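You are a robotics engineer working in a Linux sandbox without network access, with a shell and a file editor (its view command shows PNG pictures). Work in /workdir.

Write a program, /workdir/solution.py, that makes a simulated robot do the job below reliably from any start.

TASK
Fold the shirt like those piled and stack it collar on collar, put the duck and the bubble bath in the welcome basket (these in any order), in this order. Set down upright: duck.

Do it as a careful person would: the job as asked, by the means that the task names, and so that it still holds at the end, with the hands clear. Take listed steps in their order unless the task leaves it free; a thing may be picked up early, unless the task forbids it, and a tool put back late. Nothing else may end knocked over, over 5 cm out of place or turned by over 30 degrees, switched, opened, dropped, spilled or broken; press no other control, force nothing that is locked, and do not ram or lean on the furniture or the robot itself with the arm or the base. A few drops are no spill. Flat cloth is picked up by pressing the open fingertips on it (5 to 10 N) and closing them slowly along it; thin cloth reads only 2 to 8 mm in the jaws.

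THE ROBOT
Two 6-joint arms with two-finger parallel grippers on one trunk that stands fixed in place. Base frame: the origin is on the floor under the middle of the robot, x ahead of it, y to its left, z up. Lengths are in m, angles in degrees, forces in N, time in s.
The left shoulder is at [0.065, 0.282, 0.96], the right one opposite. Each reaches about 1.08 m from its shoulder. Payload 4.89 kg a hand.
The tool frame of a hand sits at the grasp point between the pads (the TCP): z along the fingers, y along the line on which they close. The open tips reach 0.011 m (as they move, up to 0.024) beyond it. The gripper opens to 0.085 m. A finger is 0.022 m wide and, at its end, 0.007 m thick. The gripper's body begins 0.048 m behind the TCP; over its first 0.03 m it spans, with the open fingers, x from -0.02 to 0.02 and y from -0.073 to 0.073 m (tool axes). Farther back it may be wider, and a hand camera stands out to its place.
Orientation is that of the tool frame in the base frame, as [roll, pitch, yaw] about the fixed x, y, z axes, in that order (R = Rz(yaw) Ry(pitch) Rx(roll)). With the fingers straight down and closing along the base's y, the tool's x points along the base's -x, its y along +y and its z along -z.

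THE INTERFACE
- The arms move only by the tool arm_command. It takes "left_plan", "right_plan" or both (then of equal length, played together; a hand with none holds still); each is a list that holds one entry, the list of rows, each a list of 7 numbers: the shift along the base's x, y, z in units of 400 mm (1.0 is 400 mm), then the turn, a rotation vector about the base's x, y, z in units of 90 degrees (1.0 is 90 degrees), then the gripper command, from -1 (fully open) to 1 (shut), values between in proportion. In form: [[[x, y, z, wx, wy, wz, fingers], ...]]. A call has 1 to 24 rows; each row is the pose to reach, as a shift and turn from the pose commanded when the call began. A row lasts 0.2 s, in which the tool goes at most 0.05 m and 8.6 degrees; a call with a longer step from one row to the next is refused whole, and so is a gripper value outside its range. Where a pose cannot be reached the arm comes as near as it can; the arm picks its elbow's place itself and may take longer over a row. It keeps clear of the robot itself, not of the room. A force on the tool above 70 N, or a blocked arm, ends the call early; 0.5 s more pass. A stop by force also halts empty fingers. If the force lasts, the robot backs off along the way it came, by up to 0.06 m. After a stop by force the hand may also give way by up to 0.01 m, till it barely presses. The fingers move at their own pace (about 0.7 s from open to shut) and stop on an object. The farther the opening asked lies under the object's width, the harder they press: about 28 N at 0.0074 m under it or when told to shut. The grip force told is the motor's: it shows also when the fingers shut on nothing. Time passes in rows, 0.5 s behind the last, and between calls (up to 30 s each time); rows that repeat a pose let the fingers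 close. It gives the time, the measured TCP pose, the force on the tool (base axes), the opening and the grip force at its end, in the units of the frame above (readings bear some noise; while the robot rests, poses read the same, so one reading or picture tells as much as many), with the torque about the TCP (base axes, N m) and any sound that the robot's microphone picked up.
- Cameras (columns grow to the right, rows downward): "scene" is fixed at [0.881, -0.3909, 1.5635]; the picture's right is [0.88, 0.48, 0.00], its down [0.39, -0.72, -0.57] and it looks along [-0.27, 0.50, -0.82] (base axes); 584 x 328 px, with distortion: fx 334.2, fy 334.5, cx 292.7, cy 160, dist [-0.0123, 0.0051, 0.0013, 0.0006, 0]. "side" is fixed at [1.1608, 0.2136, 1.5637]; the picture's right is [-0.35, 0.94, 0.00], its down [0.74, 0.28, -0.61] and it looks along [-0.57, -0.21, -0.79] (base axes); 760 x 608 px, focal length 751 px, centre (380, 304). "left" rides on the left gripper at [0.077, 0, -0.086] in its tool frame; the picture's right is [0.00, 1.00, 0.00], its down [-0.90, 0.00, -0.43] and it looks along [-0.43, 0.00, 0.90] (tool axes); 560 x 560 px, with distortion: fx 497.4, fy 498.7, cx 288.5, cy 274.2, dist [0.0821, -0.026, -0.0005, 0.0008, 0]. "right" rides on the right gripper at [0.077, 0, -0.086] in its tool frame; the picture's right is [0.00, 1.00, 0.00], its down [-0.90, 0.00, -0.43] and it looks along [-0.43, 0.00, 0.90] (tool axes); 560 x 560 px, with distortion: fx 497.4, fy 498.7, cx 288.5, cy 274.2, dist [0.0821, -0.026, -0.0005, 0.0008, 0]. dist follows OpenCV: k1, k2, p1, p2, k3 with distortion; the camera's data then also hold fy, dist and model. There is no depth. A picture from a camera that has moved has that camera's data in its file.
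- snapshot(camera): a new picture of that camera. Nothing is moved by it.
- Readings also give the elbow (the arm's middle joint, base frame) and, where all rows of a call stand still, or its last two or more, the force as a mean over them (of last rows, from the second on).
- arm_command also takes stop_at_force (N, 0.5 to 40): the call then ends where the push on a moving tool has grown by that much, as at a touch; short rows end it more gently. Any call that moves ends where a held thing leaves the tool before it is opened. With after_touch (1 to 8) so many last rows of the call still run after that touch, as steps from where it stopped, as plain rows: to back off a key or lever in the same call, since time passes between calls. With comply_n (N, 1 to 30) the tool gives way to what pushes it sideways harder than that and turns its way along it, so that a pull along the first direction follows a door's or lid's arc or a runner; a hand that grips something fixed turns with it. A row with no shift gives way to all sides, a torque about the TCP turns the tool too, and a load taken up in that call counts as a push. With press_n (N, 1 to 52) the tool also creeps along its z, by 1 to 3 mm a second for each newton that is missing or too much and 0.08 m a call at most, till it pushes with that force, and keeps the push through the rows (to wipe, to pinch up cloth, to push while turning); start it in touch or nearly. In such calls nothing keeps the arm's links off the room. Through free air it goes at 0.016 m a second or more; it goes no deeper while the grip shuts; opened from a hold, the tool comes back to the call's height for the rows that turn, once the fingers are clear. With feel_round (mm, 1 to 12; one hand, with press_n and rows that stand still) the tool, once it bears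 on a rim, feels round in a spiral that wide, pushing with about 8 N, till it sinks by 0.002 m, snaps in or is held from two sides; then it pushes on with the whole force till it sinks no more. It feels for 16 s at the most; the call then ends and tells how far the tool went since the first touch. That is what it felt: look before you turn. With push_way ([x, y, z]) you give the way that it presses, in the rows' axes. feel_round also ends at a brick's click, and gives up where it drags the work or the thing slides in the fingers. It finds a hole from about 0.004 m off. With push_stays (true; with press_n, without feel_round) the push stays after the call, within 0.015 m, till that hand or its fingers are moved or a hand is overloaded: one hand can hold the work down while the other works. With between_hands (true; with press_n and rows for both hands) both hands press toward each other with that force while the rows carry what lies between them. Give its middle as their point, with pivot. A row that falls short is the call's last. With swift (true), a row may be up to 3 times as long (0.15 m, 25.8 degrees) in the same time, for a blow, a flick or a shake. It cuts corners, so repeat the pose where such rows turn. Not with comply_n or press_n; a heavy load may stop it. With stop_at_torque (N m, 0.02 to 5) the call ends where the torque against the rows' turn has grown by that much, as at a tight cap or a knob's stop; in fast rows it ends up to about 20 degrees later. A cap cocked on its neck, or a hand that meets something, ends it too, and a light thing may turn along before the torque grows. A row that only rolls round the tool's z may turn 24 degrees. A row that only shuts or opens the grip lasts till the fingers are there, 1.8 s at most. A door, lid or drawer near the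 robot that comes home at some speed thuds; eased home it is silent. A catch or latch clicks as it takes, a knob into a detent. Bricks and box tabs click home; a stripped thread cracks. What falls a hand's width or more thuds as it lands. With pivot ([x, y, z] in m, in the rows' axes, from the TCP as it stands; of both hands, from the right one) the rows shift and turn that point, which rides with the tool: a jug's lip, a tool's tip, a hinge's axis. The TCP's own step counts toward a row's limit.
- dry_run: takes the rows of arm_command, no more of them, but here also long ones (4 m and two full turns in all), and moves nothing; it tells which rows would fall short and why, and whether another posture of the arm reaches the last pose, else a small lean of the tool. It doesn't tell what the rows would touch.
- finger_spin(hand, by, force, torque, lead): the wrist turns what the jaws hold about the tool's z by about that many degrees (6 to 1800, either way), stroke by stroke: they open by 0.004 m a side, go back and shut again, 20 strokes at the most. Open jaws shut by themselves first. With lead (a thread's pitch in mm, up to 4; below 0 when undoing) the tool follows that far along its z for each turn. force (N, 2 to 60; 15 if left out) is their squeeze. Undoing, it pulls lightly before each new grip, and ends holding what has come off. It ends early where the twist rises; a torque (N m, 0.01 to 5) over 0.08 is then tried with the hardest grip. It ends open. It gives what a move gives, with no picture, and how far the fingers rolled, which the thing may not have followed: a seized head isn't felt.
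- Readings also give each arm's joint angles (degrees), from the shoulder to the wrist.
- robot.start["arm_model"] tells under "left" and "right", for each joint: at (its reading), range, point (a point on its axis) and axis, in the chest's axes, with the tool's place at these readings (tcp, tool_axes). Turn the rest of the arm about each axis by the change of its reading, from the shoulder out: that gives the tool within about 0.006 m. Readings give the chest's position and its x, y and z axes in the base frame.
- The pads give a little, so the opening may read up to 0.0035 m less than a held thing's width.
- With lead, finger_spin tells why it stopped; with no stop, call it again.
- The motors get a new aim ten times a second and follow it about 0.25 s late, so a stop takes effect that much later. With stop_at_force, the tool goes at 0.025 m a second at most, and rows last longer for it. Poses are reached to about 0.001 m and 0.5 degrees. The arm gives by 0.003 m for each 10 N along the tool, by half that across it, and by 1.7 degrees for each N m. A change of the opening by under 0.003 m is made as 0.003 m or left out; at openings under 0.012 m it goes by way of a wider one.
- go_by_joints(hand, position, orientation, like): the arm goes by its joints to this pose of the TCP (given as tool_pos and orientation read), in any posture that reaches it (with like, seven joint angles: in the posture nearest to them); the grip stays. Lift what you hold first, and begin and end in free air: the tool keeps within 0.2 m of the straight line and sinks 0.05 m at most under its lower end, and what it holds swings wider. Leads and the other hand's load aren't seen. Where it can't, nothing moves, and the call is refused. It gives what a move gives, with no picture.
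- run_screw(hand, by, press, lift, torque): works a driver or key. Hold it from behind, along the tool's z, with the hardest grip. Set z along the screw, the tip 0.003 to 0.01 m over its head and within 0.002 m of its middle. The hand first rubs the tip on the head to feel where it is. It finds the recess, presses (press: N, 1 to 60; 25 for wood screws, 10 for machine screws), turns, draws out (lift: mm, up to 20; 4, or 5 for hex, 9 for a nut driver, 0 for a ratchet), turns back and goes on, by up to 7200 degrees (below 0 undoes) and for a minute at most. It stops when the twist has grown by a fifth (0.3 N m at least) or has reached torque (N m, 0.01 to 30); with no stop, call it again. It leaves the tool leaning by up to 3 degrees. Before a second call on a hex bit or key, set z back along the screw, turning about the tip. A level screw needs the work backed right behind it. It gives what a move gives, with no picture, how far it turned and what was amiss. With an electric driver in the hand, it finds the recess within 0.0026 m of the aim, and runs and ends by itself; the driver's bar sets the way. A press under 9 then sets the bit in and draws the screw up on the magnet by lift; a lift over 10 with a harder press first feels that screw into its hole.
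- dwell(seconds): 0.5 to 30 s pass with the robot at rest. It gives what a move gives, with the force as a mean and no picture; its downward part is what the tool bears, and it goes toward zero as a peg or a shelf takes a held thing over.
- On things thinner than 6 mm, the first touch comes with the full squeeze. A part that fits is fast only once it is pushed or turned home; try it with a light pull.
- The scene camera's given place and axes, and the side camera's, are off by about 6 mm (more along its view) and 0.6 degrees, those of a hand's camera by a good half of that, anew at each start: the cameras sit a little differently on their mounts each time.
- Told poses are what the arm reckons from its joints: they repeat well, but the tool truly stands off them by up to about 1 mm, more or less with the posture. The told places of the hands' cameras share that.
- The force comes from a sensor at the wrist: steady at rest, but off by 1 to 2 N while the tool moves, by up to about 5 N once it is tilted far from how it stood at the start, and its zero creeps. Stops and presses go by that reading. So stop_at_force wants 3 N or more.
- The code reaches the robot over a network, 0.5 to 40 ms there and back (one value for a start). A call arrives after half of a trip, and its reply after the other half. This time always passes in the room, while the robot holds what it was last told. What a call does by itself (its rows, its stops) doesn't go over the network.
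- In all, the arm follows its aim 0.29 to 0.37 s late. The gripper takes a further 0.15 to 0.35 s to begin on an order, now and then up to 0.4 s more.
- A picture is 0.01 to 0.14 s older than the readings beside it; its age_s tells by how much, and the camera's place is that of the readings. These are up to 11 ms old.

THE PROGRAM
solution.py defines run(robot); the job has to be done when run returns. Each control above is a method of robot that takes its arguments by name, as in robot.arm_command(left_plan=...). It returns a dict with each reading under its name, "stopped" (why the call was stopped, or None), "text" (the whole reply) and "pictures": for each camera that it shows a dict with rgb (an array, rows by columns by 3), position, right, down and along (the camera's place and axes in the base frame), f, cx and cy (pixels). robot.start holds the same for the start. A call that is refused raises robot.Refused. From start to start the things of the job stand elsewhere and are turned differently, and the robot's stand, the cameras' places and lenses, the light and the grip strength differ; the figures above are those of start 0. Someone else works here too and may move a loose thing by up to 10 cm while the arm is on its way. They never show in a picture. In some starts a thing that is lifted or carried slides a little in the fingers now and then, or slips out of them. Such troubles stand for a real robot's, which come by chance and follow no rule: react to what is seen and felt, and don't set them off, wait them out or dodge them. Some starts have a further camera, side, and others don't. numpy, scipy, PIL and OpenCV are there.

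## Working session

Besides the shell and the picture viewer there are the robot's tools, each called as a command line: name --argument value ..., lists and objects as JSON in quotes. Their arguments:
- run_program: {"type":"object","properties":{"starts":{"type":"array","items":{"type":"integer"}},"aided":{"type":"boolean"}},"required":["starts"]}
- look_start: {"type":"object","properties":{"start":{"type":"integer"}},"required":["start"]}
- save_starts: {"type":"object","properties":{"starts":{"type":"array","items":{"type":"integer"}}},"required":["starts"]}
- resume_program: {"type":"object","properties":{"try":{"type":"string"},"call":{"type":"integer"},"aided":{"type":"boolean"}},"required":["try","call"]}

Start 0 reads:
time_s: 0.0
left_tool_pos: [0.5999, 0.3068, 1.0595]
left_orientation: [180.0, 0.0, 180.0]
left_ft_force: [0.0, 0.0, 0.0]
left_torque: [0.0, 0.0, 0.0]
left_width: 0.0853
left_gripper_force: 0.0
left_joint angles: [-2.2, 6.9, 0.0, 94.9, 101.8, 90.0, -2.2]
left_elbow: [0.1109, 0.4151, 1.3819]
right_tool_pos: [0.522, -0.2038, 1.0585]
right_orientation: [179.9, 0.1, 180.0]
right_ft_force: [0.0, 0.0, 0.0]
right_torque: [0.0, 0.0, 0.0]
right_width: 0.0853
right_gripper_force: 0.1
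right_joint angles: [9.8, 1.2, 0.0, 101.2, 102.5, 89.9, 9.8]
right_elbow: [0.068, -0.412, 1.3849]
chest position: [0.0001, 0.0, 0.96]
chest axes: [[1.0, 0.0, 0.0], [0.0, 1.0, 0.0], [0.0, 0.0, 1.0]]
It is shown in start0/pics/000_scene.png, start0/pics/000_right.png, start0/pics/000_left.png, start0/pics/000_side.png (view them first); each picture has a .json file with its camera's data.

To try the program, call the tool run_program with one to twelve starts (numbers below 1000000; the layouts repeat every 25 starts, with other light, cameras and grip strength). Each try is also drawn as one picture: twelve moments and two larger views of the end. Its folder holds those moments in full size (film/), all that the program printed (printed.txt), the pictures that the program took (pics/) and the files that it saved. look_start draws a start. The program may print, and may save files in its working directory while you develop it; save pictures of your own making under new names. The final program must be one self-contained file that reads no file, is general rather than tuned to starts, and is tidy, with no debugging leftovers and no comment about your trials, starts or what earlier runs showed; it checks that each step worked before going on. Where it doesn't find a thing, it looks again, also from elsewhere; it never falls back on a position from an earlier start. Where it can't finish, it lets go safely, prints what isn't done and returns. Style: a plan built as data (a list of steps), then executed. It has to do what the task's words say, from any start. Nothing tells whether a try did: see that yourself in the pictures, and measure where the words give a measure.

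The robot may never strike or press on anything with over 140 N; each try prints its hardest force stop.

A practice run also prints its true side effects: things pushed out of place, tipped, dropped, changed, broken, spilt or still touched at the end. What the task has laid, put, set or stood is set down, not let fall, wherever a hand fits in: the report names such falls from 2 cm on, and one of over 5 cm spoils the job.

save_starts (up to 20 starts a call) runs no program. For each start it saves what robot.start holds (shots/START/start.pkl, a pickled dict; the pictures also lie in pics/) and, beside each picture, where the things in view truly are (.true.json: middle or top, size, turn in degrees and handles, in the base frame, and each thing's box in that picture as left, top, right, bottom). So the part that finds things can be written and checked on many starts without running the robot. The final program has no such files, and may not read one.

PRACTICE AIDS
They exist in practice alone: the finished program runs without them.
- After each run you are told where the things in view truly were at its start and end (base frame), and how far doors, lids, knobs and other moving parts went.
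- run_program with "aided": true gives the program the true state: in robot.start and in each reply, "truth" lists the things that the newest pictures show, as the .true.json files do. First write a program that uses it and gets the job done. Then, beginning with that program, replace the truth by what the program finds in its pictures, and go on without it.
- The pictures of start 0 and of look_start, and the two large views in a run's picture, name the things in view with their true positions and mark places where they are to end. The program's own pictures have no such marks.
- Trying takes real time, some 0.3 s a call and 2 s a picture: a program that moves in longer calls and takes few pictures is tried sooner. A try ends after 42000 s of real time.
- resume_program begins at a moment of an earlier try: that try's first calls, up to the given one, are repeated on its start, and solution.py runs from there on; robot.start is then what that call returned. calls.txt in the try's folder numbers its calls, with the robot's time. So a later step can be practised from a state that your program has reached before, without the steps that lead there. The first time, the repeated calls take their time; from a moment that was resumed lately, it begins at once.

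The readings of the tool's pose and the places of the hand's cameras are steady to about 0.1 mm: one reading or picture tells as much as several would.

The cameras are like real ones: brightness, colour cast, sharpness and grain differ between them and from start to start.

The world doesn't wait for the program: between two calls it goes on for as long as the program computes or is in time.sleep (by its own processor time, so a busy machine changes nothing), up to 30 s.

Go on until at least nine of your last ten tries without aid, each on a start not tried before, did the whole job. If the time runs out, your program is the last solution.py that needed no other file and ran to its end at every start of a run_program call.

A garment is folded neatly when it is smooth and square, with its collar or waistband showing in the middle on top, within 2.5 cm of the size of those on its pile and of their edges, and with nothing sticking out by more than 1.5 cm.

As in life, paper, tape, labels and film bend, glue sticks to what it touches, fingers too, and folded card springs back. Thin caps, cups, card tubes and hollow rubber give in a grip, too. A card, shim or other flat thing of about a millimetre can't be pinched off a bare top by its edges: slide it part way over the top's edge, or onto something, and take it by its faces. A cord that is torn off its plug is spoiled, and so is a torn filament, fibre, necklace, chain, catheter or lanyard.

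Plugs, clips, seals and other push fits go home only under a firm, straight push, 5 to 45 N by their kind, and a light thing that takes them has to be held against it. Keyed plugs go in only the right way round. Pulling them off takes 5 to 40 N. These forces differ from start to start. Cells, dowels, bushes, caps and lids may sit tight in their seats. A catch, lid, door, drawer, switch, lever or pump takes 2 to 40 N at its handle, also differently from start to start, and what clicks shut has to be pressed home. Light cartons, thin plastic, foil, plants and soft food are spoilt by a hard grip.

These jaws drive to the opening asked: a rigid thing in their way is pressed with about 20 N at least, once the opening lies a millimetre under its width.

```bash
cd /workdir; ls -laR . | head -50; cat start0/pics/*.json; nproc; free -g; python3 -V; pip list 2>/dev/null
```

```text
.:
total 16
drwxr-xr-x  4 agent agent 4096 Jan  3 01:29 .
drwxr-xr-x 22 root  root  4096 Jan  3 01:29 ..
drwxr-xr-x  2 agent agent 4096 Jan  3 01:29 pics
drwxr-xr-x  3 agent agent 4096 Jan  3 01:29 start0

./pics:
total 8
drwxr-xr-x 2 agent agent 4096 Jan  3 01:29 .
drwxr-xr-x 4 agent agent 4096 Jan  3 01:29 ..

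./start0:
total 12
drwxr-xr-x 3 agent agent 4096 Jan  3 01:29 .
drwxr-xr-x 4 agent agent 4096 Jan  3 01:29 ..
drwxr-xr-x 2 agent agent 4096 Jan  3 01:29 pics

./start0/pics:
total 1664
drwxr-xr-x 2 agent agent   4096 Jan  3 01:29 .
drwxr-xr-x 3 agent agent   4096 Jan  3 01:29 ..
-rw-r--r-- 1 agent agent    268 Jan  1  1970 000_left.json
-rw-r--r-- 1 agent agent 435821 Jan  1  1970 000_left.png
-rw-r--r-- 1 agent agent    273 Jan  1  1970 000_right.json
-rw-r--r-- 1 agent agent 335078 Jan  1  1970 000_right.png
-rw-r--r-- 1 agent agent    275 Jan  1  1970 000_scene.json
-rw-r--r-- 1 agent agent 234990 Jan  1  1970 000_scene.png
-rw-r--r-- 1 agent agent    198 Jan  1  1970 000_side.json
-rw-r--r-- 1 agent agent 666824 Jan  1  1970 000_side.png
{"position": [0.5229, 0.3075, 1.146], "right": [-0.0002, 1.0, 0.0001], "down": [0.9028, 0.0001, 0.43], "along": [0.43, 0.0002, -0.9028], "f": 497.4, "cx": 288.5, "cy": 274.2, "fy": 498.7, "dist": [0.0821, -0.026, -0.0005, 0.0008, 0], "model": "radial", "age_s": 0.025}{"position": [0.4452, -0.2044, 1.1443], "right": [0.0009, 1.0, 0.0018], "down": [0.9026, -0.0016, 0.4303], "along": [0.4303, 0.0012, -0.9026], "f": 497.4, "cx": 288.5, "cy": 274.2, "fy": 498.7, "dist": [0.0821, -0.026, -0.0005, 0.0008, 0], "model": "radial", "age_s": 0.03}{"position": [0.881, -0.3909, 1.5635], "right": [0.8796, 0.4757, 0.0], "down": [0.3898, -0.7207, -0.5733], "along": [-0.2727, 0.5043, -0.8193], "f": 334.2, "cx": 292.7, "cy": 160.0, "fy": 334.5, "dist": [-0.0123, 0.0051, 0.0013, 0.0006, 0], "model": "radial", "age_s": 0.078}{"position": [1.1608, 0.2136, 1.5637], "right": [-0.3501, 0.9367, 0.0], "down": [0.7405, 0.2768, -0.6123], "along": [-0.5736, -0.2144, -0.7906], "f": 751.1, "cx": 380.0, "cy": 304.0, "age_s": 0.058}2
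               total        used        free      shared  buff/cache   available
Mem:               3           0           3           0           0           3
Swap:              0           0           0
Python 3.13.15
```

View /workdir/start0/pics/000_scene.png

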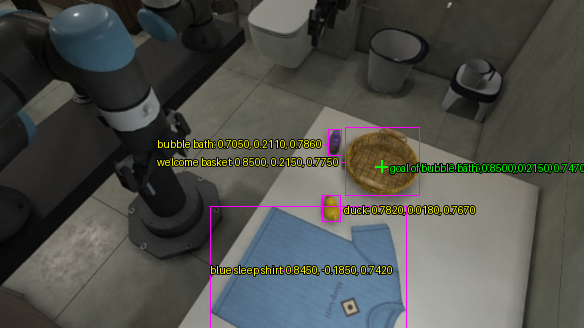

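View /workdir/start0/pics/000_side.png

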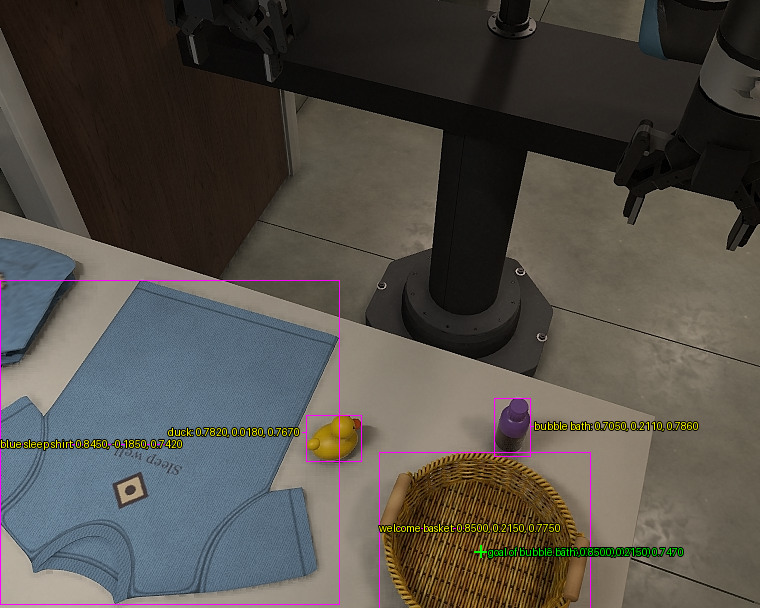

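View /workdir/start0/pics/000_left.png

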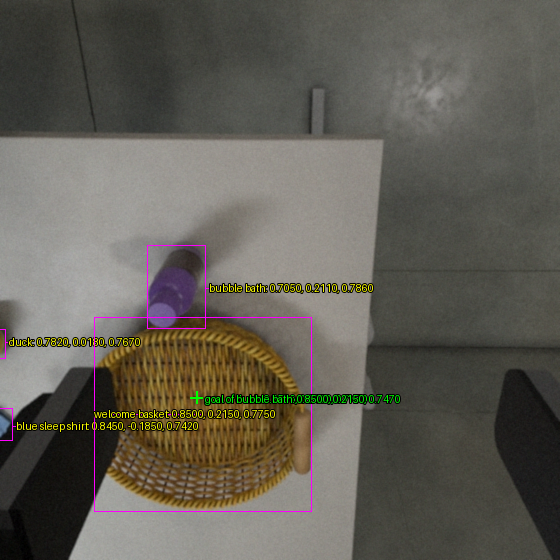

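View /workdir/start0/pics/000_right.png

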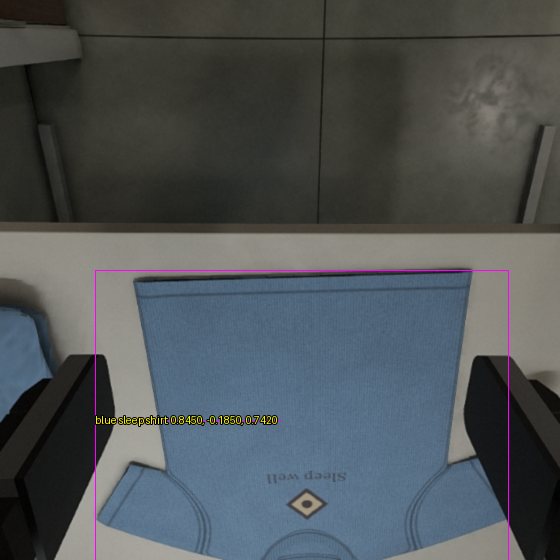

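save_starts --starts '[0,1,2,3,4,5,6,7,8,9,10,11,12,13,14,15,16,17,18,19]'

```text
shots/0: start.pkl, pics/000_scene.true.json, pics/000_right.true.json, pics/000_left.true.json, pics/000_side.true.json
shots/1: start.pkl, pics/000_scene.true.json, pics/000_right.true.json, pics/000_left.true.json, pics/000_side.true.json
shots/2: start.pkl, pics/000_scene.true.json, pics/000_right.true.json, pics/000_left.true.json, pics/000_side.true.json
shots/3: start.pkl, pics/000_scene.true.json, pics/000_right.true.json, pics/000_left.true.json, pics/000_side.true.json
shots/4: start.pkl, pics/000_scene.true.json, pics/000_right.true.json, pics/000_left.true.json, pics/000_side.true.json
shots/5: start.pkl, pics/000_scene.true.json, pics/000_right.true.json, pics/000_left.true.json, pics/000_side.true.json
shots/6: start.pkl, pics/000_scene.true.json, pics/000_right.true.json, pics/000_left.true.json, pics/000_side.true.json
shots/7: start.pkl, pics/000_scene.true.json, pics/000_right.true.json, pics/000_left.true.json, pics/000_side.true.json
shots/8: start.pkl, pics/000_scene.true.json, pics/000_right.true.json, pics/000_left.true.json, pics/000_side.true.json
shots/9: start.pkl, pics/000_scene.true.json, pics/000_right.true.json, pics/000_left.true.json, pics/000_side.true.json
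shots/10: start.pkl, pics/000_scene.true.json, pics/000_right.true.json, pics/000_left.true.json, pics/000_side.true.json
shots/11: start.pkl, pics/000_scene.true.json, pics/000_right.true.json, pics/000_left.true.json, pics/000_side.true.json
shots/12: start.pkl, pics/000_scene.true.json, pics/000_right.true.json, pics/000_left.true.json, pics/000_side.true.json
shots/13: start.pkl, pics/000_scene.true.json, pics/000_right.true.json, pics/000_left.true.json, pics/000_side.true.json
shots/14: start.pkl, pics/000_scene.true.json, pics/000_right.true.json, pics/000_left.true.json, pics/000_side.true.json
shots/15: start.pkl, pics/000_scene.true.json, pics/000_right.true.json, pics/000_left.true.json, pics/000_side.true.json
shots/16: start.pkl, pics/000_scene.true.json, pics/000_right.true.json, pics/000_left.true.json, pics/000_side.true.json
shots/17: start.pkl, pics/000_scene.true.json, pics/000_right.true.json, pics/000_left.true.json, pics/000_side.true.json
shots/18: start.pkl, pics/000_scene.true.json, pics/000_right.true.json, pics/000_left.true.json, pics/000_side.true.json
shots/19: start.pkl, pics/000_scene.true.json, pics/000_right.true.json, pics/000_left.true.json, pics/000_side.true.json
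```

look_start --start 1

```text
time_s: 0.0
left_tool_pos: [0.631, 0.1668, 1.0245]
left_orientation: [180.0, 0.0, 180.0]
left_ft_force: [0.0, 0.0, 0.0]
left_torque: [0.0, 0.0, 0.0]
left_width: 0.0853
left_gripper_force: 0.0
left_joint angles: [11.5, 17.9, 0.0, 86.5, 104.4, 90.0, 11.5]
left_elbow: [0.186, 0.387, 1.364]
right_tool_pos: [0.675, -0.362, 1.0153]
right_orientation: [-179.8, 0.1, -180.0]
right_ft_force: [0.0, 0.0, 0.0]
right_torque: [0.0, 0.0, 0.0]
right_width: 0.0853
right_gripper_force: 0.2
right_joint angles: [-7.1, 17.3, 0.0, 88.8, 106.2, 90.2, -7.1]
right_elbow: [0.1859, -0.4291, 1.3661]
chest position: [0.0, 0.0002, 0.9598]
chest axes: [[1.0, 0.0, 0.0], [0.0, 1.0, 0.0], [0.0, 0.0, 1.0]]
pictures: runs/002_start1/pics/000_scene.png, runs/002_start1/pics/000_right.png, runs/002_start1/pics/000_left.png, runs/002_start1/pics/000_side.png
```

```bash
cd /workdir; ls shots/0 shots/0/pics; for f in shots/0/pics/*.true.json; do echo $f; cat $f; echo; done; python3 -c "
import pickle
d=pickle.load(open('shots/0/start.pkl','rb'))
for k,v in d.items():
    if k!='pictures': print(k,':',v)
print({k:list(v) for k,v in d['pictures'].items()})
"; python3 -c "
import numpy,scipy,cv2,PIL;print(numpy.__version__,scipy.__version__,cv2.__version__,PIL.__version__)"; python3 -c "import mujoco"; python3 -c "import matplotlib"; which gcc g++ cc
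```

```text
shots/0:
pics
start.pkl

shots/0/pics:
000_left.json
000_left.png
000_left.true.json
000_right.json
000_right.png
000_right.true.json
000_scene.json
000_scene.png
000_scene.true.json
000_side.json
000_side.png
000_side.true.json
shots/0/pics/000_left.true.json
{"time_s": 0.0, "things": [{"name": "blue sleep shirt", "centre": [0.845, -0.185, 0.742], "corners": [[0.938, 0.049, 0.743], [0.635, -0.041, 0.742], [0.645, -0.342, 0.743], [0.954, -0.411, 0.743]], "top_z": 0.748, "own_corners": [[0.635, -0.041, 0.742], [0.645, -0.342, 0.743], [0.954, -0.411, 0.743], [0.938, 0.049, 0.743]], "lies_open": 1.0, "neck": [1.025, -0.179, 0.742], "box": [-3, 408, 12, 440]}, {"name": "duck", "centre": [0.782, 0.018, 0.767], "size": [0.045, 0.062, 0.054], "yaw": -137.0, "tilt": 0, "foot_top_z": [0.74, 0.793], "box": [-2, 329, 5, 358]}, {"name": "welcome basket", "top": [0.85, 0.215, 0.747], "size": [0.132, 0.132], "yaw": 0.0}, {"name": "bubble bath", "centre": [0.705, 0.211, 0.786], "size": [0.034, 0.034, 0.092], "yaw": -12.0, "tilt": 0, "foot_top_z": [0.74, 0.832], "box": [147, 245, 205, 328]}, {"name": "welcome basket", "centre": [0.85, 0.215, 0.775], "size": [0.206, 0.212, 0.07], "yaw": 0.0, "tilt": 0, "foot_top_z": [0.74, 0.81], "box": [94, 317, 311, 511]}]}
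shots/0/pics/000_right.true.json
{"time_s": 0.0, "things": [{"name": "blue sleep shirt", "centre": [0.845, -0.185, 0.742], "corners": [[0.938, 0.049, 0.743], [0.635, -0.041, 0.742], [0.645, -0.342, 0.743], [0.954, -0.411, 0.743]], "top_z": 0.748, "own_corners": [[0.635, -0.041, 0.742], [0.645, -0.342, 0.743], [0.954, -0.411, 0.743], [0.938, 0.049, 0.743]], "lies_open": 1.0, "neck": [1.025, -0.179, 0.742], "box": [95, 270, 508, 568]}, {"name": "duck", "centre": [0.782, 0.018, 0.767], "size": [0.045, 0.062, 0.054], "yaw": -137.0, "tilt": 0, "foot_top_z": [0.74, 0.793]}, {"name": "welcome basket", "top": [0.85, 0.215, 0.747], "size": [0.132, 0.132], "yaw": 0.0}, {"name": "bubble bath", "centre": [0.705, 0.211, 0.786], "size": [0.034, 0.034, 0.092], "yaw": -12.0, "tilt": 0, "foot_top_z": [0.74, 0.832]}, {"name": "welcome basket", "centre": [0.85, 0.215, 0.775], "size": [0.206, 0.212, 0.07], "yaw": 0.0, "tilt": 0, "foot_top_z": [0.74, 0.81]}]}
shots/0/pics/000_scene.true.json
{"time_s": 0.0, "things": [{"name": "blue sleep shirt", "centre": [0.845, -0.185, 0.742], "corners": [[0.938, 0.049, 0.743], [0.635, -0.041, 0.742], [0.645, -0.342, 0.743], [0.954, -0.411, 0.743]], "top_z": 0.748, "own_corners": [[0.635, -0.041, 0.742], [0.645, -0.342, 0.743], [0.954, -0.411, 0.743], [0.938, 0.049, 0.743]], "lies_open": 1.0, "neck": [1.025, -0.179, 0.742], "box": [210, 206, 406, 331]}, {"name": "duck", "centre": [0.782, 0.018, 0.767], "size": [0.045, 0.062, 0.054], "yaw": -137.0, "tilt": 0, "foot_top_z": [0.74, 0.793], "box": [322, 195, 340, 221]}, {"name": "welcome basket", "top": [0.85, 0.215, 0.747], "size": [0.132, 0.132], "yaw": 0.0}, {"name": "bubble bath", "centre": [0.705, 0.211, 0.786], "size": [0.034, 0.034, 0.092], "yaw": -12.0, "tilt": 0, "foot_top_z": [0.74, 0.832], "box": [328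, 129, 341, 155]}, {"name": "welcome basket", "centre": [0.85, 0.215, 0.775], "size": [0.206, 0.212, 0.07], "yaw": 0.0, "tilt": 0, "foot_top_z": [0.74, 0.81], "box": [345, 127, 419, 195]}]}
shots/0/pics/000_side.true.json
{"time_s": 0.0, "things": [{"name": "blue sleep shirt", "centre": [0.845, -0.185, 0.742], "corners": [[0.938, 0.049, 0.743], [0.635, -0.041, 0.742], [0.645, -0.342, 0.743], [0.954, -0.411, 0.743]], "top_z": 0.748, "own_corners": [[0.635, -0.041, 0.742], [0.645, -0.342, 0.743], [0.954, -0.411, 0.743], [0.938, 0.049, 0.743]], "lies_open": 1.0, "neck": [1.025, -0.179, 0.742], "box": [0, 280, 339, 604]}, {"name": "duck", "centre": [0.782, 0.018, 0.767], "size": [0.045, 0.062, 0.054], "yaw": -137.0, "tilt": 0, "foot_top_z": [0.74, 0.793], "box": [306, 415, 361, 461]}, {"name": "welcome basket", "top": [0.85, 0.215, 0.747], "size": [0.132, 0.132], "yaw": 0.0}, {"name": "bubble bath", "centre": [0.705, 0.211, 0.786], "size": [0.034, 0.034, 0.092], "yaw": -12.0, "tilt": 0, "foot_top_z": [0.74, 0.832], "box": [494, 398, 530, 456]}, {"name": "welcome basket", "centre": [0.85, 0.215, 0.775], "size": [0.206, 0.212, 0.07], "yaw": 0.0, "tilt": 0, "foot_top_z": [0.74, 0.81], "box": [379, 452, 590, 608]}]}
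stopped : None
text : time_s: 0.0
left_tool_pos: [0.5999, 0.3068, 1.0595]
left_orientation: [180.0, 0.0, 180.0]
left_ft_force: [0.0, 0.0, 0.0]
left_torque: [0.0, 0.0, 0.0]
left_width: 0.0853
left_gripper_force: 0.0
left_joint angles: [-2.2, 6.9, 0.0, 94.9, 101.8, 90.0, -2.2]
left_elbow: [0.1109, 0.4151, 1.3819]
right_tool_pos: [0.522, -0.2038, 1.0585]
right_orientation: [179.9, 0.1, 180.0]
right_ft_force: [0.0, 0.0, 0.0]
right_torque: [0.0, 0.0, 0.0]
right_width: 0.0853
right_gripper_force: 0.1
right_joint angles: [9.8, 1.2, 0.0, 101.2, 102.5, 89.9, 9.8]
right_elbow: [0.068, -0.412, 1.3849]
chest position: [0.0001, 0.0, 0.96]
chest axes: [[1.0, 0.0, 0.0], [0.0, 1.0, 0.0], [0.0, 0.0, 1.0]]
time_s : 0.0
left_tool_pos : [0.5999, 0.3068, 1.0595]
left_orientation : [180.0, 0.0, 180.0]
left_ft_force : [0.0, 0.0, 0.0]
left_torque : [0.0, 0.0, 0.0]
left_width : 0.0853
left_gripper_force : 0.0
left_joint angles : [-2.2, 6.9, 0.0, 94.9, 101.8, 90.0, -2.2]
left_elbow : [0.1109, 0.4151, 1.3819]
right_tool_pos : [0.522, -0.2038, 1.0585]
right_orientation : [179.9, 0.1, 180.0]
right_ft_force : [0.0, 0.0, 0.0]
right_torque : [0.0, 0.0, 0.0]
right_width : 0.0853
right_gripper_force : 0.1
right_joint angles : [9.8, 1.2, 0.0, 101.2, 102.5, 89.9, 9.8]
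right_elbow : [0.068, -0.412, 1.3849]
chest position : [0.0001, 0.0, 0.96]
chest axes : [[1.0, 0.0, 0.0], [0.0, 1.0, 0.0], [0.0, 0.0, 1.0]]
arm_model : {'left': {'at': [-2.23, 6.92, 0.0, 94.88, 101.83, 89.98, -2.22], 'range': [[-170.0, 170.0], [-95.0, 112.0], [0.0, 0.0], [2.0, 164.0], [-66.0, 273.0], [-170.0, 170.0], [-175.0, 175.0]], 'point': [[0.06, 0.42, 0.0], [0.0654, 0.2821, 0.0], [0.0654, 0.2821, 0.0], [0.1115, 0.415, 0.4219], [0.4949, 0.4299, 0.3417], [0.4998, 0.303, 0.3417], [0.5998, 0.3069, 0.2418]], 'axis': [[0.0, 0.0, -1.0], [-0.0389, 0.9992, 0.0], [0.0, 0.0, 0.0], [-0.0389, 0.9992, 0.0], [0.0389, -0.9992, 0.0], [0.9992, 0.0389, 0.0005], [-0.0006, 0.0003, 1.0]], 'slides': [False, False, False, False, False, False, False], 'tcp': [0.5999, 0.3068, 0.0997], 'tool_axes': [[-1.0, -0.0001, -0.0006], [-0.0001, 1.0, -0.0003], [0.0006, -0.0003, -1.0]]}, 'right': {'at': [9.81, 1.23, 0.0, 101.24, 102.54, 89.92, 9.84], 'range': [[-170.0, 170.0], [-95.0, 112.0], [0.0, 0.0], [2.0, 164.0], [-66.0, 273.0], [-170.0, 170.0], [-175.0, 175.0]], 'point': [[0.06, -0.42, 0.0], [0.0365, -0.284, 0.0], [0.0365, -0.284, 0.0], [0.0678, -0.4115, 0.4249], [0.445, -0.3464, 0.3403], [0.4233, -0.2212, 0.3403], [0.522, -0.204, 0.2404]], 'axis': [[0.0, 0.0, 1.0], [-0.1703, 0.9854, 0.0], [0.0, 0.0, 0.0], [-0.1703, 0.9854, 0.0], [0.1703, -0.9854, 0.0], [-0.9854, -0.1703, -0.0013], [0.001, 0.0016, -1.0]], 'slides': [False, False, False, False, False, False, False], 'tcp': [0.5221, -0.2038, 0.0984], 'tool_axes': [[-1.0, 0.0007, -0.001], [0.0007, 1.0, 0.0016], [0.001, 0.0016, -1.0]]}}
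{'scene': ['position', 'right', 'down', 'along', 'f', 'cx', 'cy', 'fy', 'dist', 'model', 'age_s', 'rgb'], 'right': ['position', 'right', 'down', 'along', 'f', 'cx', 'cy', 'fy', 'dist', 'model', 'age_s', 'rgb'], 'left': ['position', 'right', 'down', 'along', 'f', 'cx', 'cy', 'fy', 'dist', 'model', 'age_s', 'rgb'], 'side': ['position', 'right', 'down', 'along', 'f', 'cx', 'cy', 'age_s', 'rgb']}
2.3.5 1.16.1 4.12.0 12.3.0Traceback (most recent call last):
  File "<string>", line 1, in <module>
    import matplotlib
ModuleNotFoundError: No module named 'matplotlib'
which: no gcc in (/usr/local/sbin:/usr/local/bin:/usr/sbin:/usr/bin:/sbin:/bin)
which: no g++ in (/usr/local/sbin:/usr/local/bin:/usr/sbin:/usr/bin:/sbin:/bin)
which: no cc in (/usr/local/sbin:/usr/local/bin:/usr/sbin:/usr/bin:/sbin:/bin)
```

save_starts --starts '[20,21,22,23,24]'

```text
shots/20: start.pkl, pics/000_scene.true.json, pics/000_right.true.json, pics/000_left.true.json, pics/000_side.true.json
shots/21: start.pkl, pics/000_scene.true.json, pics/000_right.true.json, pics/000_left.true.json, pics/000_side.true.json
shots/22: start.pkl, pics/000_scene.true.json, pics/000_right.true.json, pics/000_left.true.json, pics/000_side.true.json
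shots/23: start.pkl, pics/000_scene.true.json, pics/000_right.true.json, pics/000_left.true.json, pics/000_side.true.json
shots/24: start.pkl, pics/000_scene.true.json, pics/000_right.true.json, pics/000_left.true.json, pics/000_side.true.json
```

View /workdir/v/scene.png

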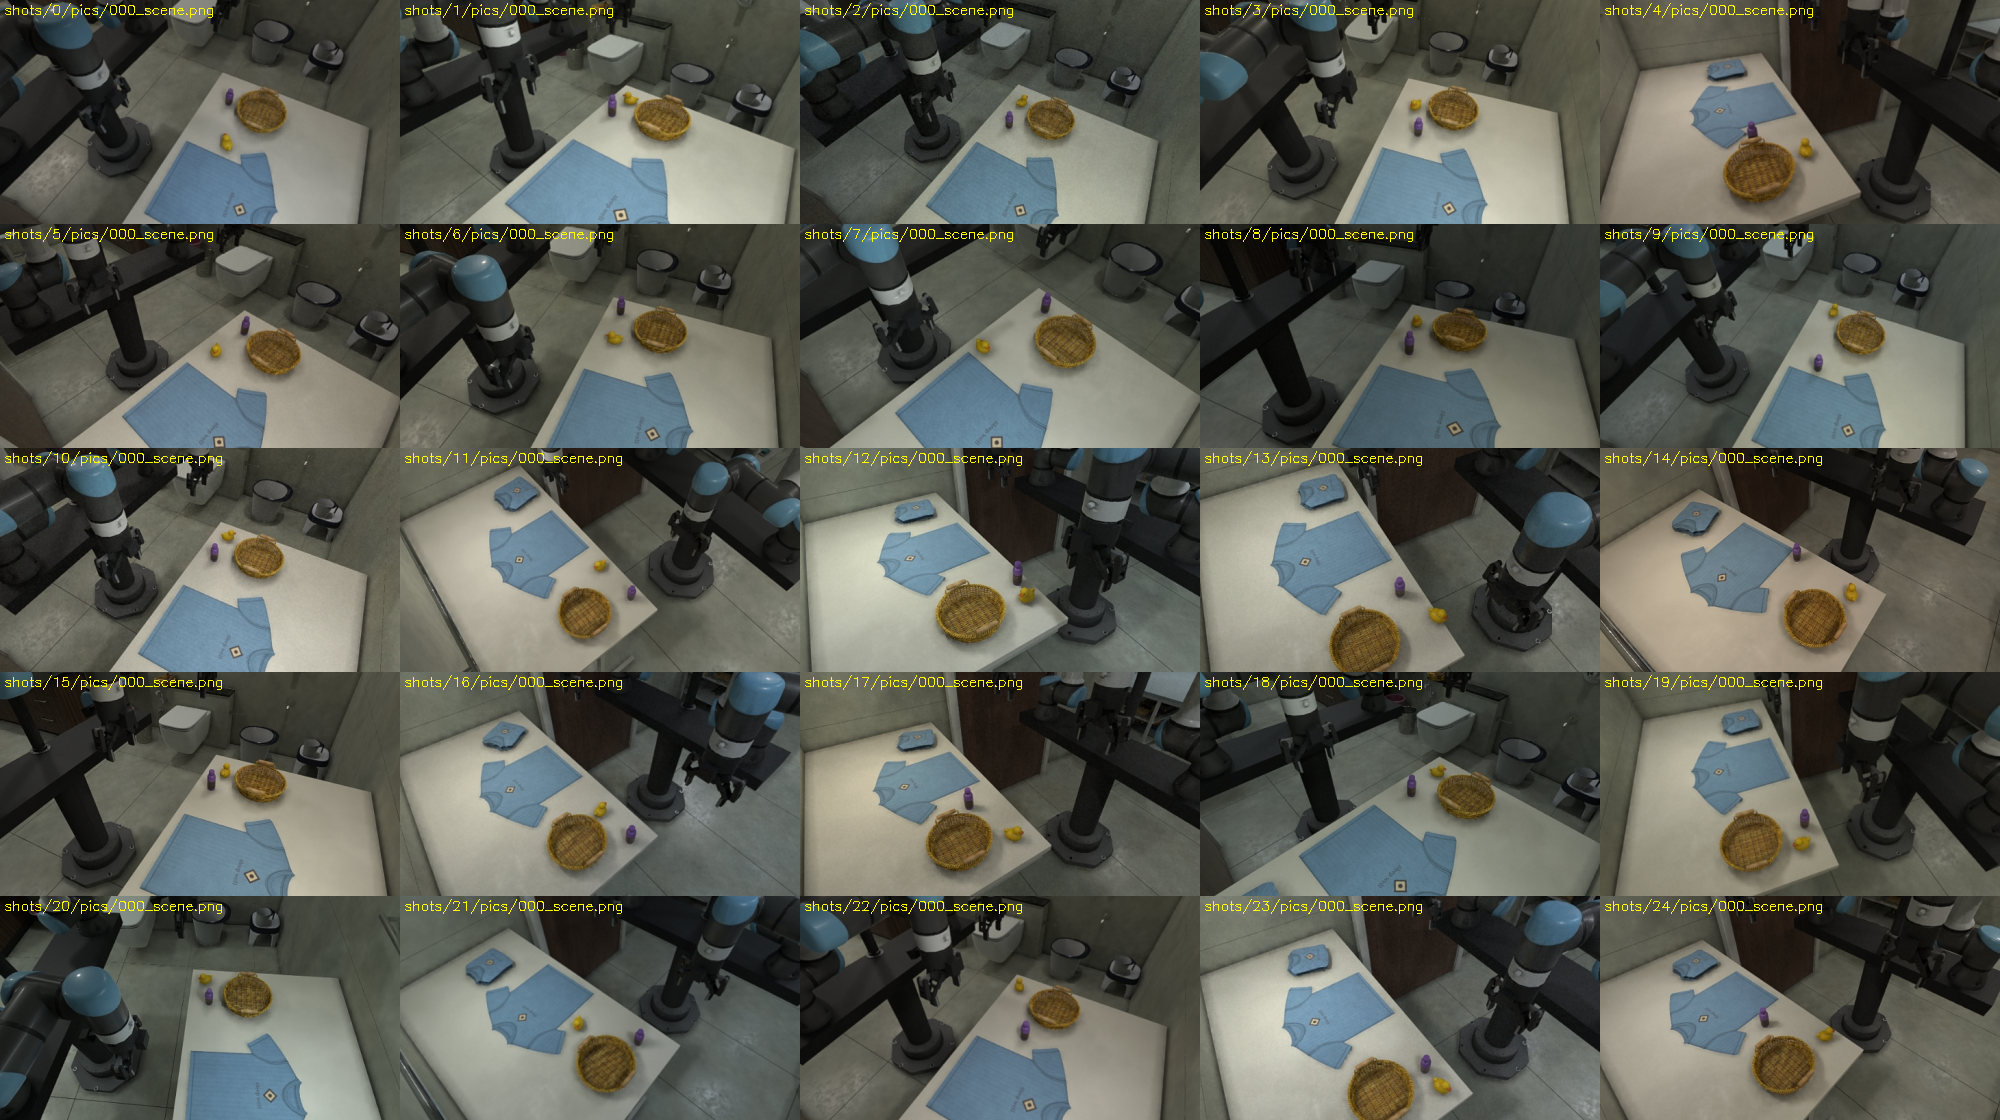

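View /workdir/v/side.png

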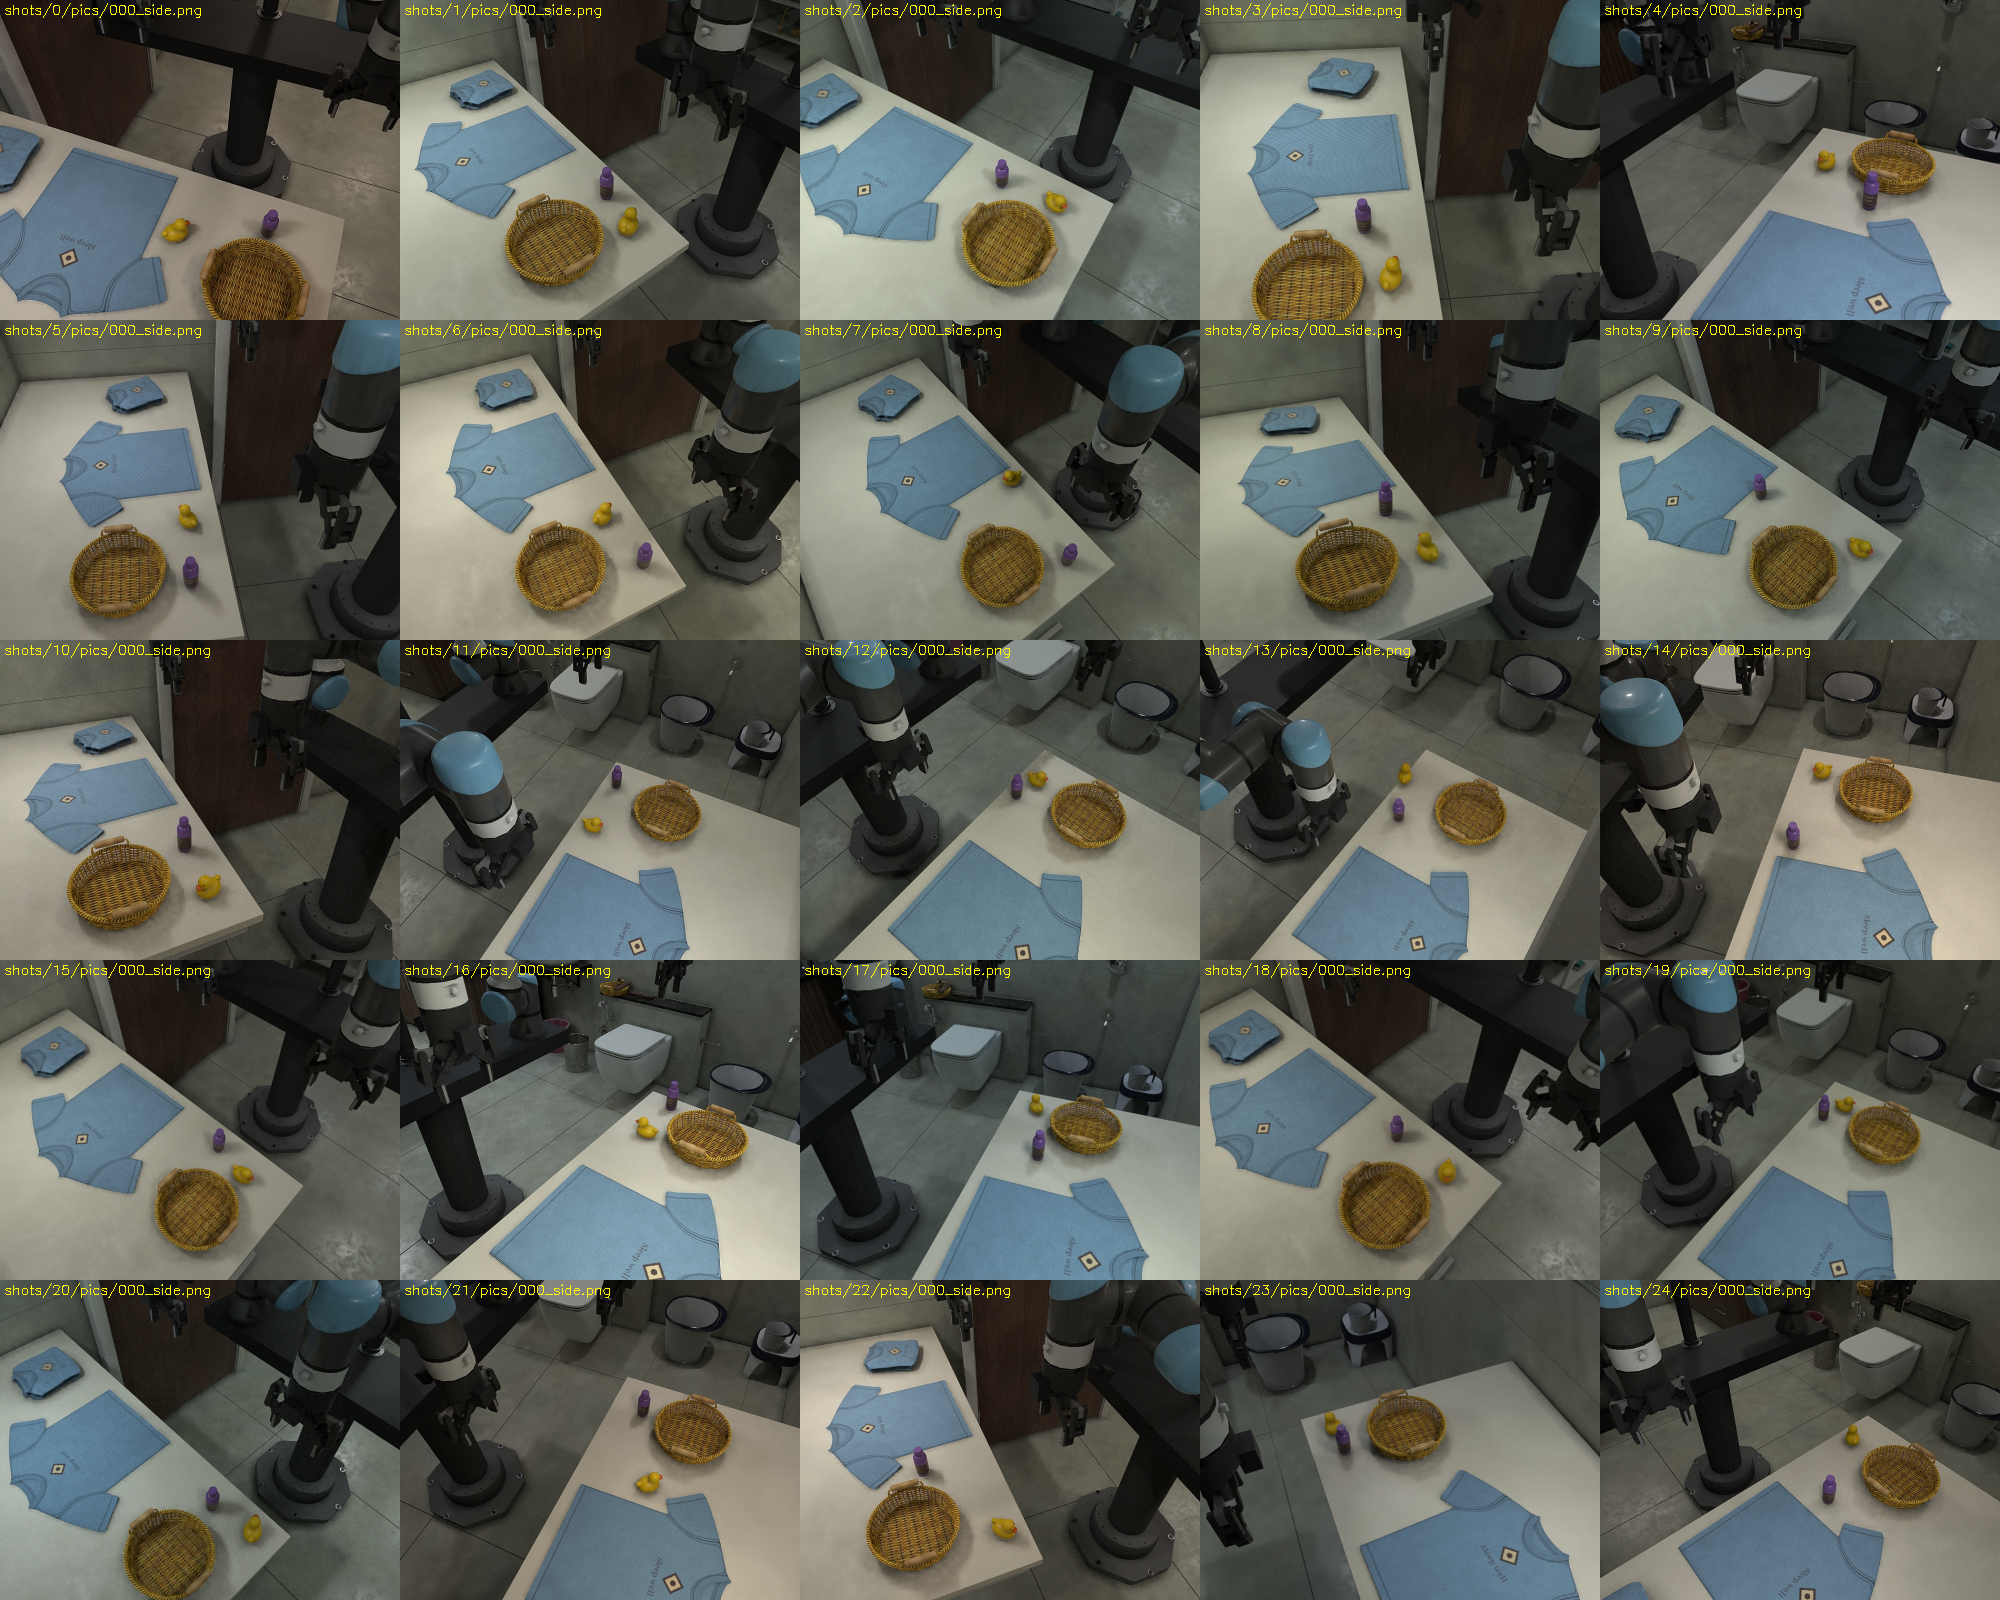

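```bash
cd /workdir; mkdir -p exp; cat > exp/base.py <<'E'
import time, pickle
import numpy as np, cv2
from scipy.spatial.transform import Rotation as Rot, Slerp

def rpy(a): return Rot.from_euler('xyz', a, degrees=True)
DOWN = rpy([180, 0, 180])
def ori(yaw=0., tilt=0., head=0.):
    """fingers down, turned by yaw; then tips leaned by tilt toward heading head"""
    h = np.radians(head)
    return Rot.from_rotvec(np.radians(tilt)*np.array([np.sin(h), -np.cos(h), 0]))*Rot.from_euler('z', yaw, degrees=True)*DOWN
def gval(w): return float(np.clip(1-2*w/0.085, -1, 1))

class Bot:
    def __init__(s, robot):
        s.r = robot; s.last = robot.start; s.n = 0
        s.p = {}; s.R = {}; s.w = {}
        for h in ('left', 'right'):
            s.sync(h); w = s.last[h+'_width']; s.w[h] = 0.085 if w > 0.083 else (0. if s.last[h+'_gripper_force'] > 5 else w)
        s.t0 = time.time()
    def sync(s, h):
        s.p[h] = np.array(s.last[h+'_tool_pos'], float); s.R[h] = rpy(s.last[h+'_orientation'])
    def pos(s, h): return np.array(s.last[h+'_tool_pos'])
    def say(s, tag, hs=('left', 'right')):
        L = s.last
        print(f"[{tag}] t={L['time_s']} real={time.time()-s.t0:.0f} stop={L.get('stopped')}", *[f"\n   {h} p={L[h+'_tool_pos']} o={L[h+'_orientation']} F={L[h+'_ft_force']} w={L[h+'_width']} g={L[h+'_gripper_force']}" for h in hs], flush=True)
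    def rows(s, tracks, **kw):
        n = len(next(iter(tracks.values())))
        for a in range(0, n, 24):
            plans = {}
            for h, tr in tracks.items():
                plans[h+'_plan'] = [[[*map(float, (p-s.p[h])/0.4), *map(float, (R*s.R[h].inv()).as_rotvec()/(np.pi/2)), gval(w)] for p, R, w in tr[a:a+24]]]
            s.last = s.r.arm_command(**plans, **kw)
            for h, tr in tracks.items():
                s.p[h], s.R[h], s.w[h] = tr[a:a+24][-1]
                if s.last['stopped'] or 'press_n' in kw: s.sync(h)
            if s.last['stopped']:
                print('STOPPED', s.last['stopped']); return False
        return True
    def move(s, step=0.045, turn=8., hold=0, **kw):
        """kw: left=[(p,R,w),...] waypoints, None keeps"""
        ways = {h: kw.pop(h) for h in ('left', 'right') if h in kw}
        ways = {h: (w if isinstance(w, list) else [w]) for h, w in ways.items()}
        cur = {h: (s.p[h], s.R[h], s.w[h]) for h in ways}; tracks = {h: [] for h in ways}
        for k in range(len(next(iter(ways.values())))):
            nxt = {}; n = 1
            for h in ways:
                p, R, w = (list(ways[h][k])+[None, None])[:3]
                nxt[h] = (cur[h][0] if p is None else np.array(p, float), cur[h][1] if R is None else R, cur[h][2] if w is None else w)
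                n = max(n, int(np.ceil(np.linalg.norm(nxt[h][0]-cur[h][0])/step-1e-6)), int(np.ceil(np.degrees((nxt[h][1]*cur[h][1].inv()).magnitude())/turn-1e-6)))
            for h in ways:
                rv = (nxt[h][1]*cur[h][1].inv()).as_rotvec()
                for i in range(1, n+1):
                    u = i/n
                    tracks[h].append((cur[h][0]+u*(nxt[h][0]-cur[h][0]), Rot.from_rotvec(u*rv)*cur[h][1], cur[h][2]+u*(nxt[h][2]-cur[h][2])))
            cur = nxt
        for h in ways: tracks[h] += [tracks[h][-1]]*hold
        return s.rows(tracks, **kw)
    def grip(s, n=1, **kw):
        hs = {h: kw.pop(h) for h in ('left', 'right') if h in kw}
        return s.rows({h: [(s.p[h], s.R[h], s.w[h]+(w-s.w[h])*(i+1)/n) for i in range(n)] for h, w in hs.items()}, **kw)
    def snap(s, *cams):
        out = [s.r.snapshot(camera=c) for c in cams]
        for o in out:
            for t in o.get('truth', []) or []:
                if isinstance(t, dict) and t.get('name') == 'blue sleep shirt' and o is out[-1]: print('   truth', {k: v for k, v in t.items() if k not in ('name', 'box')})
        return out
E
cat > tools/mk.sh <<'E'
#!/bin/bash
cd /workdir; cat exp/base.py "$@" > solution.py; python3 -m py_compile solution.py && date
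E
chmod +x tools/mk.sh
cat > exp/e1.py <<'E'

def run(robot):
    b = Bot(robot)
    print(robot.start.get('truth'))
    b.move(right=([0.62, -0.19, 1.2], ori(0, 12), 0.085)); b.say('survey'); print(b.last['text']); print(list(b.last), list(b.last['pictures']))
    o = b.snap('right'); print(o[0]['text']); b.say('snap')
    b.move(right=([0.74, -0.51, 0.95], ori(0, 0), 0.085)); b.say('pile')
    o = b.snap('right'); print(o[0].get('truth'))
    b.move(right=([0.62, -0.51, 0.85], ori(0, 40), 0.085)); b.say('pile')
    b.snap('right')
    b.move(right=([0.72, -0.19, 0.85], ori(0, 0), 0.085))
    b.move(right=([0.72, -0.19, 0.775], ori(0, 0), 0.04), hold=3); b.say('above')
    b.snap('right')
    b.move(right=([0.72, -0.19, 0.74],), step=0.004, stop_at_force=4); b.say('touch')
    b.grip(n=3, right=0.04, press_n=7); b.say('press')
    b.snap('right')
    b.grip(n=10, right=0., press_n=7); b.say('closed'); print(b.last['text'])
    b.snap('right', 'side')
    b.move(right=(b.p['right']+[0, 0, 0.05],), step=0.02); b.say('lift')
    b.snap('right', 'side')
    b.move(right=(b.p['right']+[0, 0, 0.1],), step=0.02); b.say('lift')
    b.snap('right', 'side', 'scene')
    b.move(right=(b.p['right']+[0, 0, 0.2],), step=0.03); b.say('lift')
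    b.snap('right', 'side', 'scene')
E
tools/mk.sh exp/e1.py
```

```text
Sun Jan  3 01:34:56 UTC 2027
```

run_program --starts '[18]' --aided true

```text
start 18: the program ran to its end; ended at 24 s after 26 calls; force stops 0; side effects: sleep shirt is still touched; picture: runs/004_start18/film.png
truly, at the start (base frame, m): blue sleep shirt middle [0.845, -0.185, 0.742], its own corners (two of the hem, then the upper outer ends) [[0.635, -0.041, 0.742], [0.645, -0.342, 0.743], [0.954, -0.411, 0.743], [0.938, 0.049, 0.743]], the middle of its top edge [1.025, -0.179, 0.742], 100% lying open; duck middle [0.683, 0.263, 0.767], turned 123.0 degrees; welcome basket top [0.85, 0.215, 0.747], turned 0.0 degrees; bubble bath middle [0.689, 0.096, 0.786], turned -93.0 degrees; welcome basket middle [0.85, 0.215, 0.775], turned 0.0 degrees; folded blue sleep shirt middle [0.77, -0.511, 0.77], turned -90.0 degrees; folded blue sleep shirt middle [0.776, -0.517, 0.75], turned -92.0 degrees
truly, at the end (base frame, m): blue sleep shirt middle [0.736, -0.192, 0.943], its own corners (two of the hem, then the upper outer ends) [[0.643, -0.19, 0.964], [0.678, -0.22, 0.95], [0.663, -0.254, 0.813], [0.738, -0.107, 0.804]], the middle of its top edge [0.831, -0.16, 0.831], 14% lying open; duck middle [0.683, 0.263, 0.767], turned 123.0 degrees; welcome basket top [0.85, 0.215, 0.747], turned 0.0 degrees; bubble bath middle [0.689, 0.096, 0.786], turned -93.0 degrees; welcome basket middle [0.85, 0.215, 0.775], turned 0.0 degrees
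[179.9, 0.1, -179.9]
right_ft_force: [1.5, -0.8, 6.0]
right_mean force: [0.17, -0.23, 7.45]
right_torque: [0.05, -0.01, 0.0]
right_width: 0.0036
right_gripper_force: 23.9
right_joint angles: [8.1, 43.5, 0.0, 88.0, 131.6, 90.0, 8.0]
right_elbow: [0.3489, -0.3721, 1.2681]
right joints allow a turn about the tool's z of: [160.0, -180.0]
chest position: [0.0, -0.0001, 0.9599]
chest axes: [[1.0, 0.0, 0.0001], [0.0, 1.0, 0.0], [-0.0001, 0.0, 1.0]]
hardest press of base, trunk or arm so far: 31 N
stops so far: 1
   truth {'centre': [0.839, -0.185, 0.743], 'corners': [[0.921, 0.043, 0.743], [0.626, -0.071, 0.742], [0.637, -0.315, 0.743], [0.94, -0.407, 0.743]], 'top_z': 0.778, 'own_corners': [[0.626, -0.071, 0.742], [0.637, -0.315, 0.743], [0.94, -0.407, 0.743], [0.921, 0.043, 0.743]], 'lies_open': 0.98, 'neck': [1.023, -0.178, 0.742]}
[lift] t=19.8 real=85 stop=None 
   left p=[0.6134, 0.4092, 1.0387] o=[-180.0, 0.0, 179.9] F=[0.2, 0.7, -0.1] w=0.0853 g=0.0 
   right p=[0.7202, -0.19, 0.8135] o=[-180.0, -0.1, -179.9] F=[0.3, -0.4, -0.2] w=0.0036 g=23.0
   truth {'centre': [0.833, -0.185, 0.749], 'corners': [[0.898, 0.046, 0.743], [0.631, -0.288, 0.742], [0.921, -0.411, 0.743], [1.026, -0.126, 0.742]], 'top_z': 0.808, 'own_corners': [[0.619, -0.094, 0.742], [0.631, -0.288, 0.742], [0.931, -0.404, 0.743], [0.909, 0.04, 0.743]], 'lies_open': 0.92, 'neck': [1.017, -0.178, 0.742]}
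[lift] t=21.5 real=108 stop=None 
   left p=[0.6134, 0.4092, 1.0387] o=[-180.0, 0.0, 179.9] F=[-0.3, 0.0, 0.2] w=0.0853 g=0.1 
   right p=[0.7204, -0.19, 0.9135] o=[-180.0, -0.1, -179.8] F=[0.2, -0.3, -0.3] w=0.0036 g=24.2
   truth {'centre': [0.796, -0.186, 0.783], 'corners': [[0.823, 0.021, 0.743], [0.642, -0.207, 0.771], [0.828, -0.386, 0.743], [0.974, -0.131, 0.743]], 'top_z': 0.906, 'own_corners': [[0.645, -0.198, 0.765], [0.684, -0.235, 0.756], [0.839, -0.381, 0.743], [0.835, 0.016, 0.743]], 'lies_open': 0.6, 'neck': [0.972, -0.182, 0.743]}
[lift] t=23.6 real=138 stop=None 
   left p=[0.6135, 0.4092, 1.0387] o=[-180.0, 0.0, 179.9] F=[0.2, -0.4, -0.3] w=0.0853 g=0.0 
   right p=[0.7197, -0.1901, 1.1131] o=[-180.0, -0.2, -179.9] F=[-0.1, -0.3, -0.9] w=0.0036 g=24.0
   truth {'centre': [0.736, -0.192, 0.943], 'corners': [[0.743, -0.094, 0.839], [0.656, -0.162, 1.056], [0.657, -0.265, 0.825], [0.83, -0.205, 0.808]], 'top_z': 1.106, 'own_corners': [[0.643, -0.19, 0.964], [0.678, -0.22, 0.95], [0.663, -0.254, 0.813], [0.738, -0.107, 0.804]], 'lies_open': 0.14, 'neck': [0.831, -0.16, 0.831]}
```

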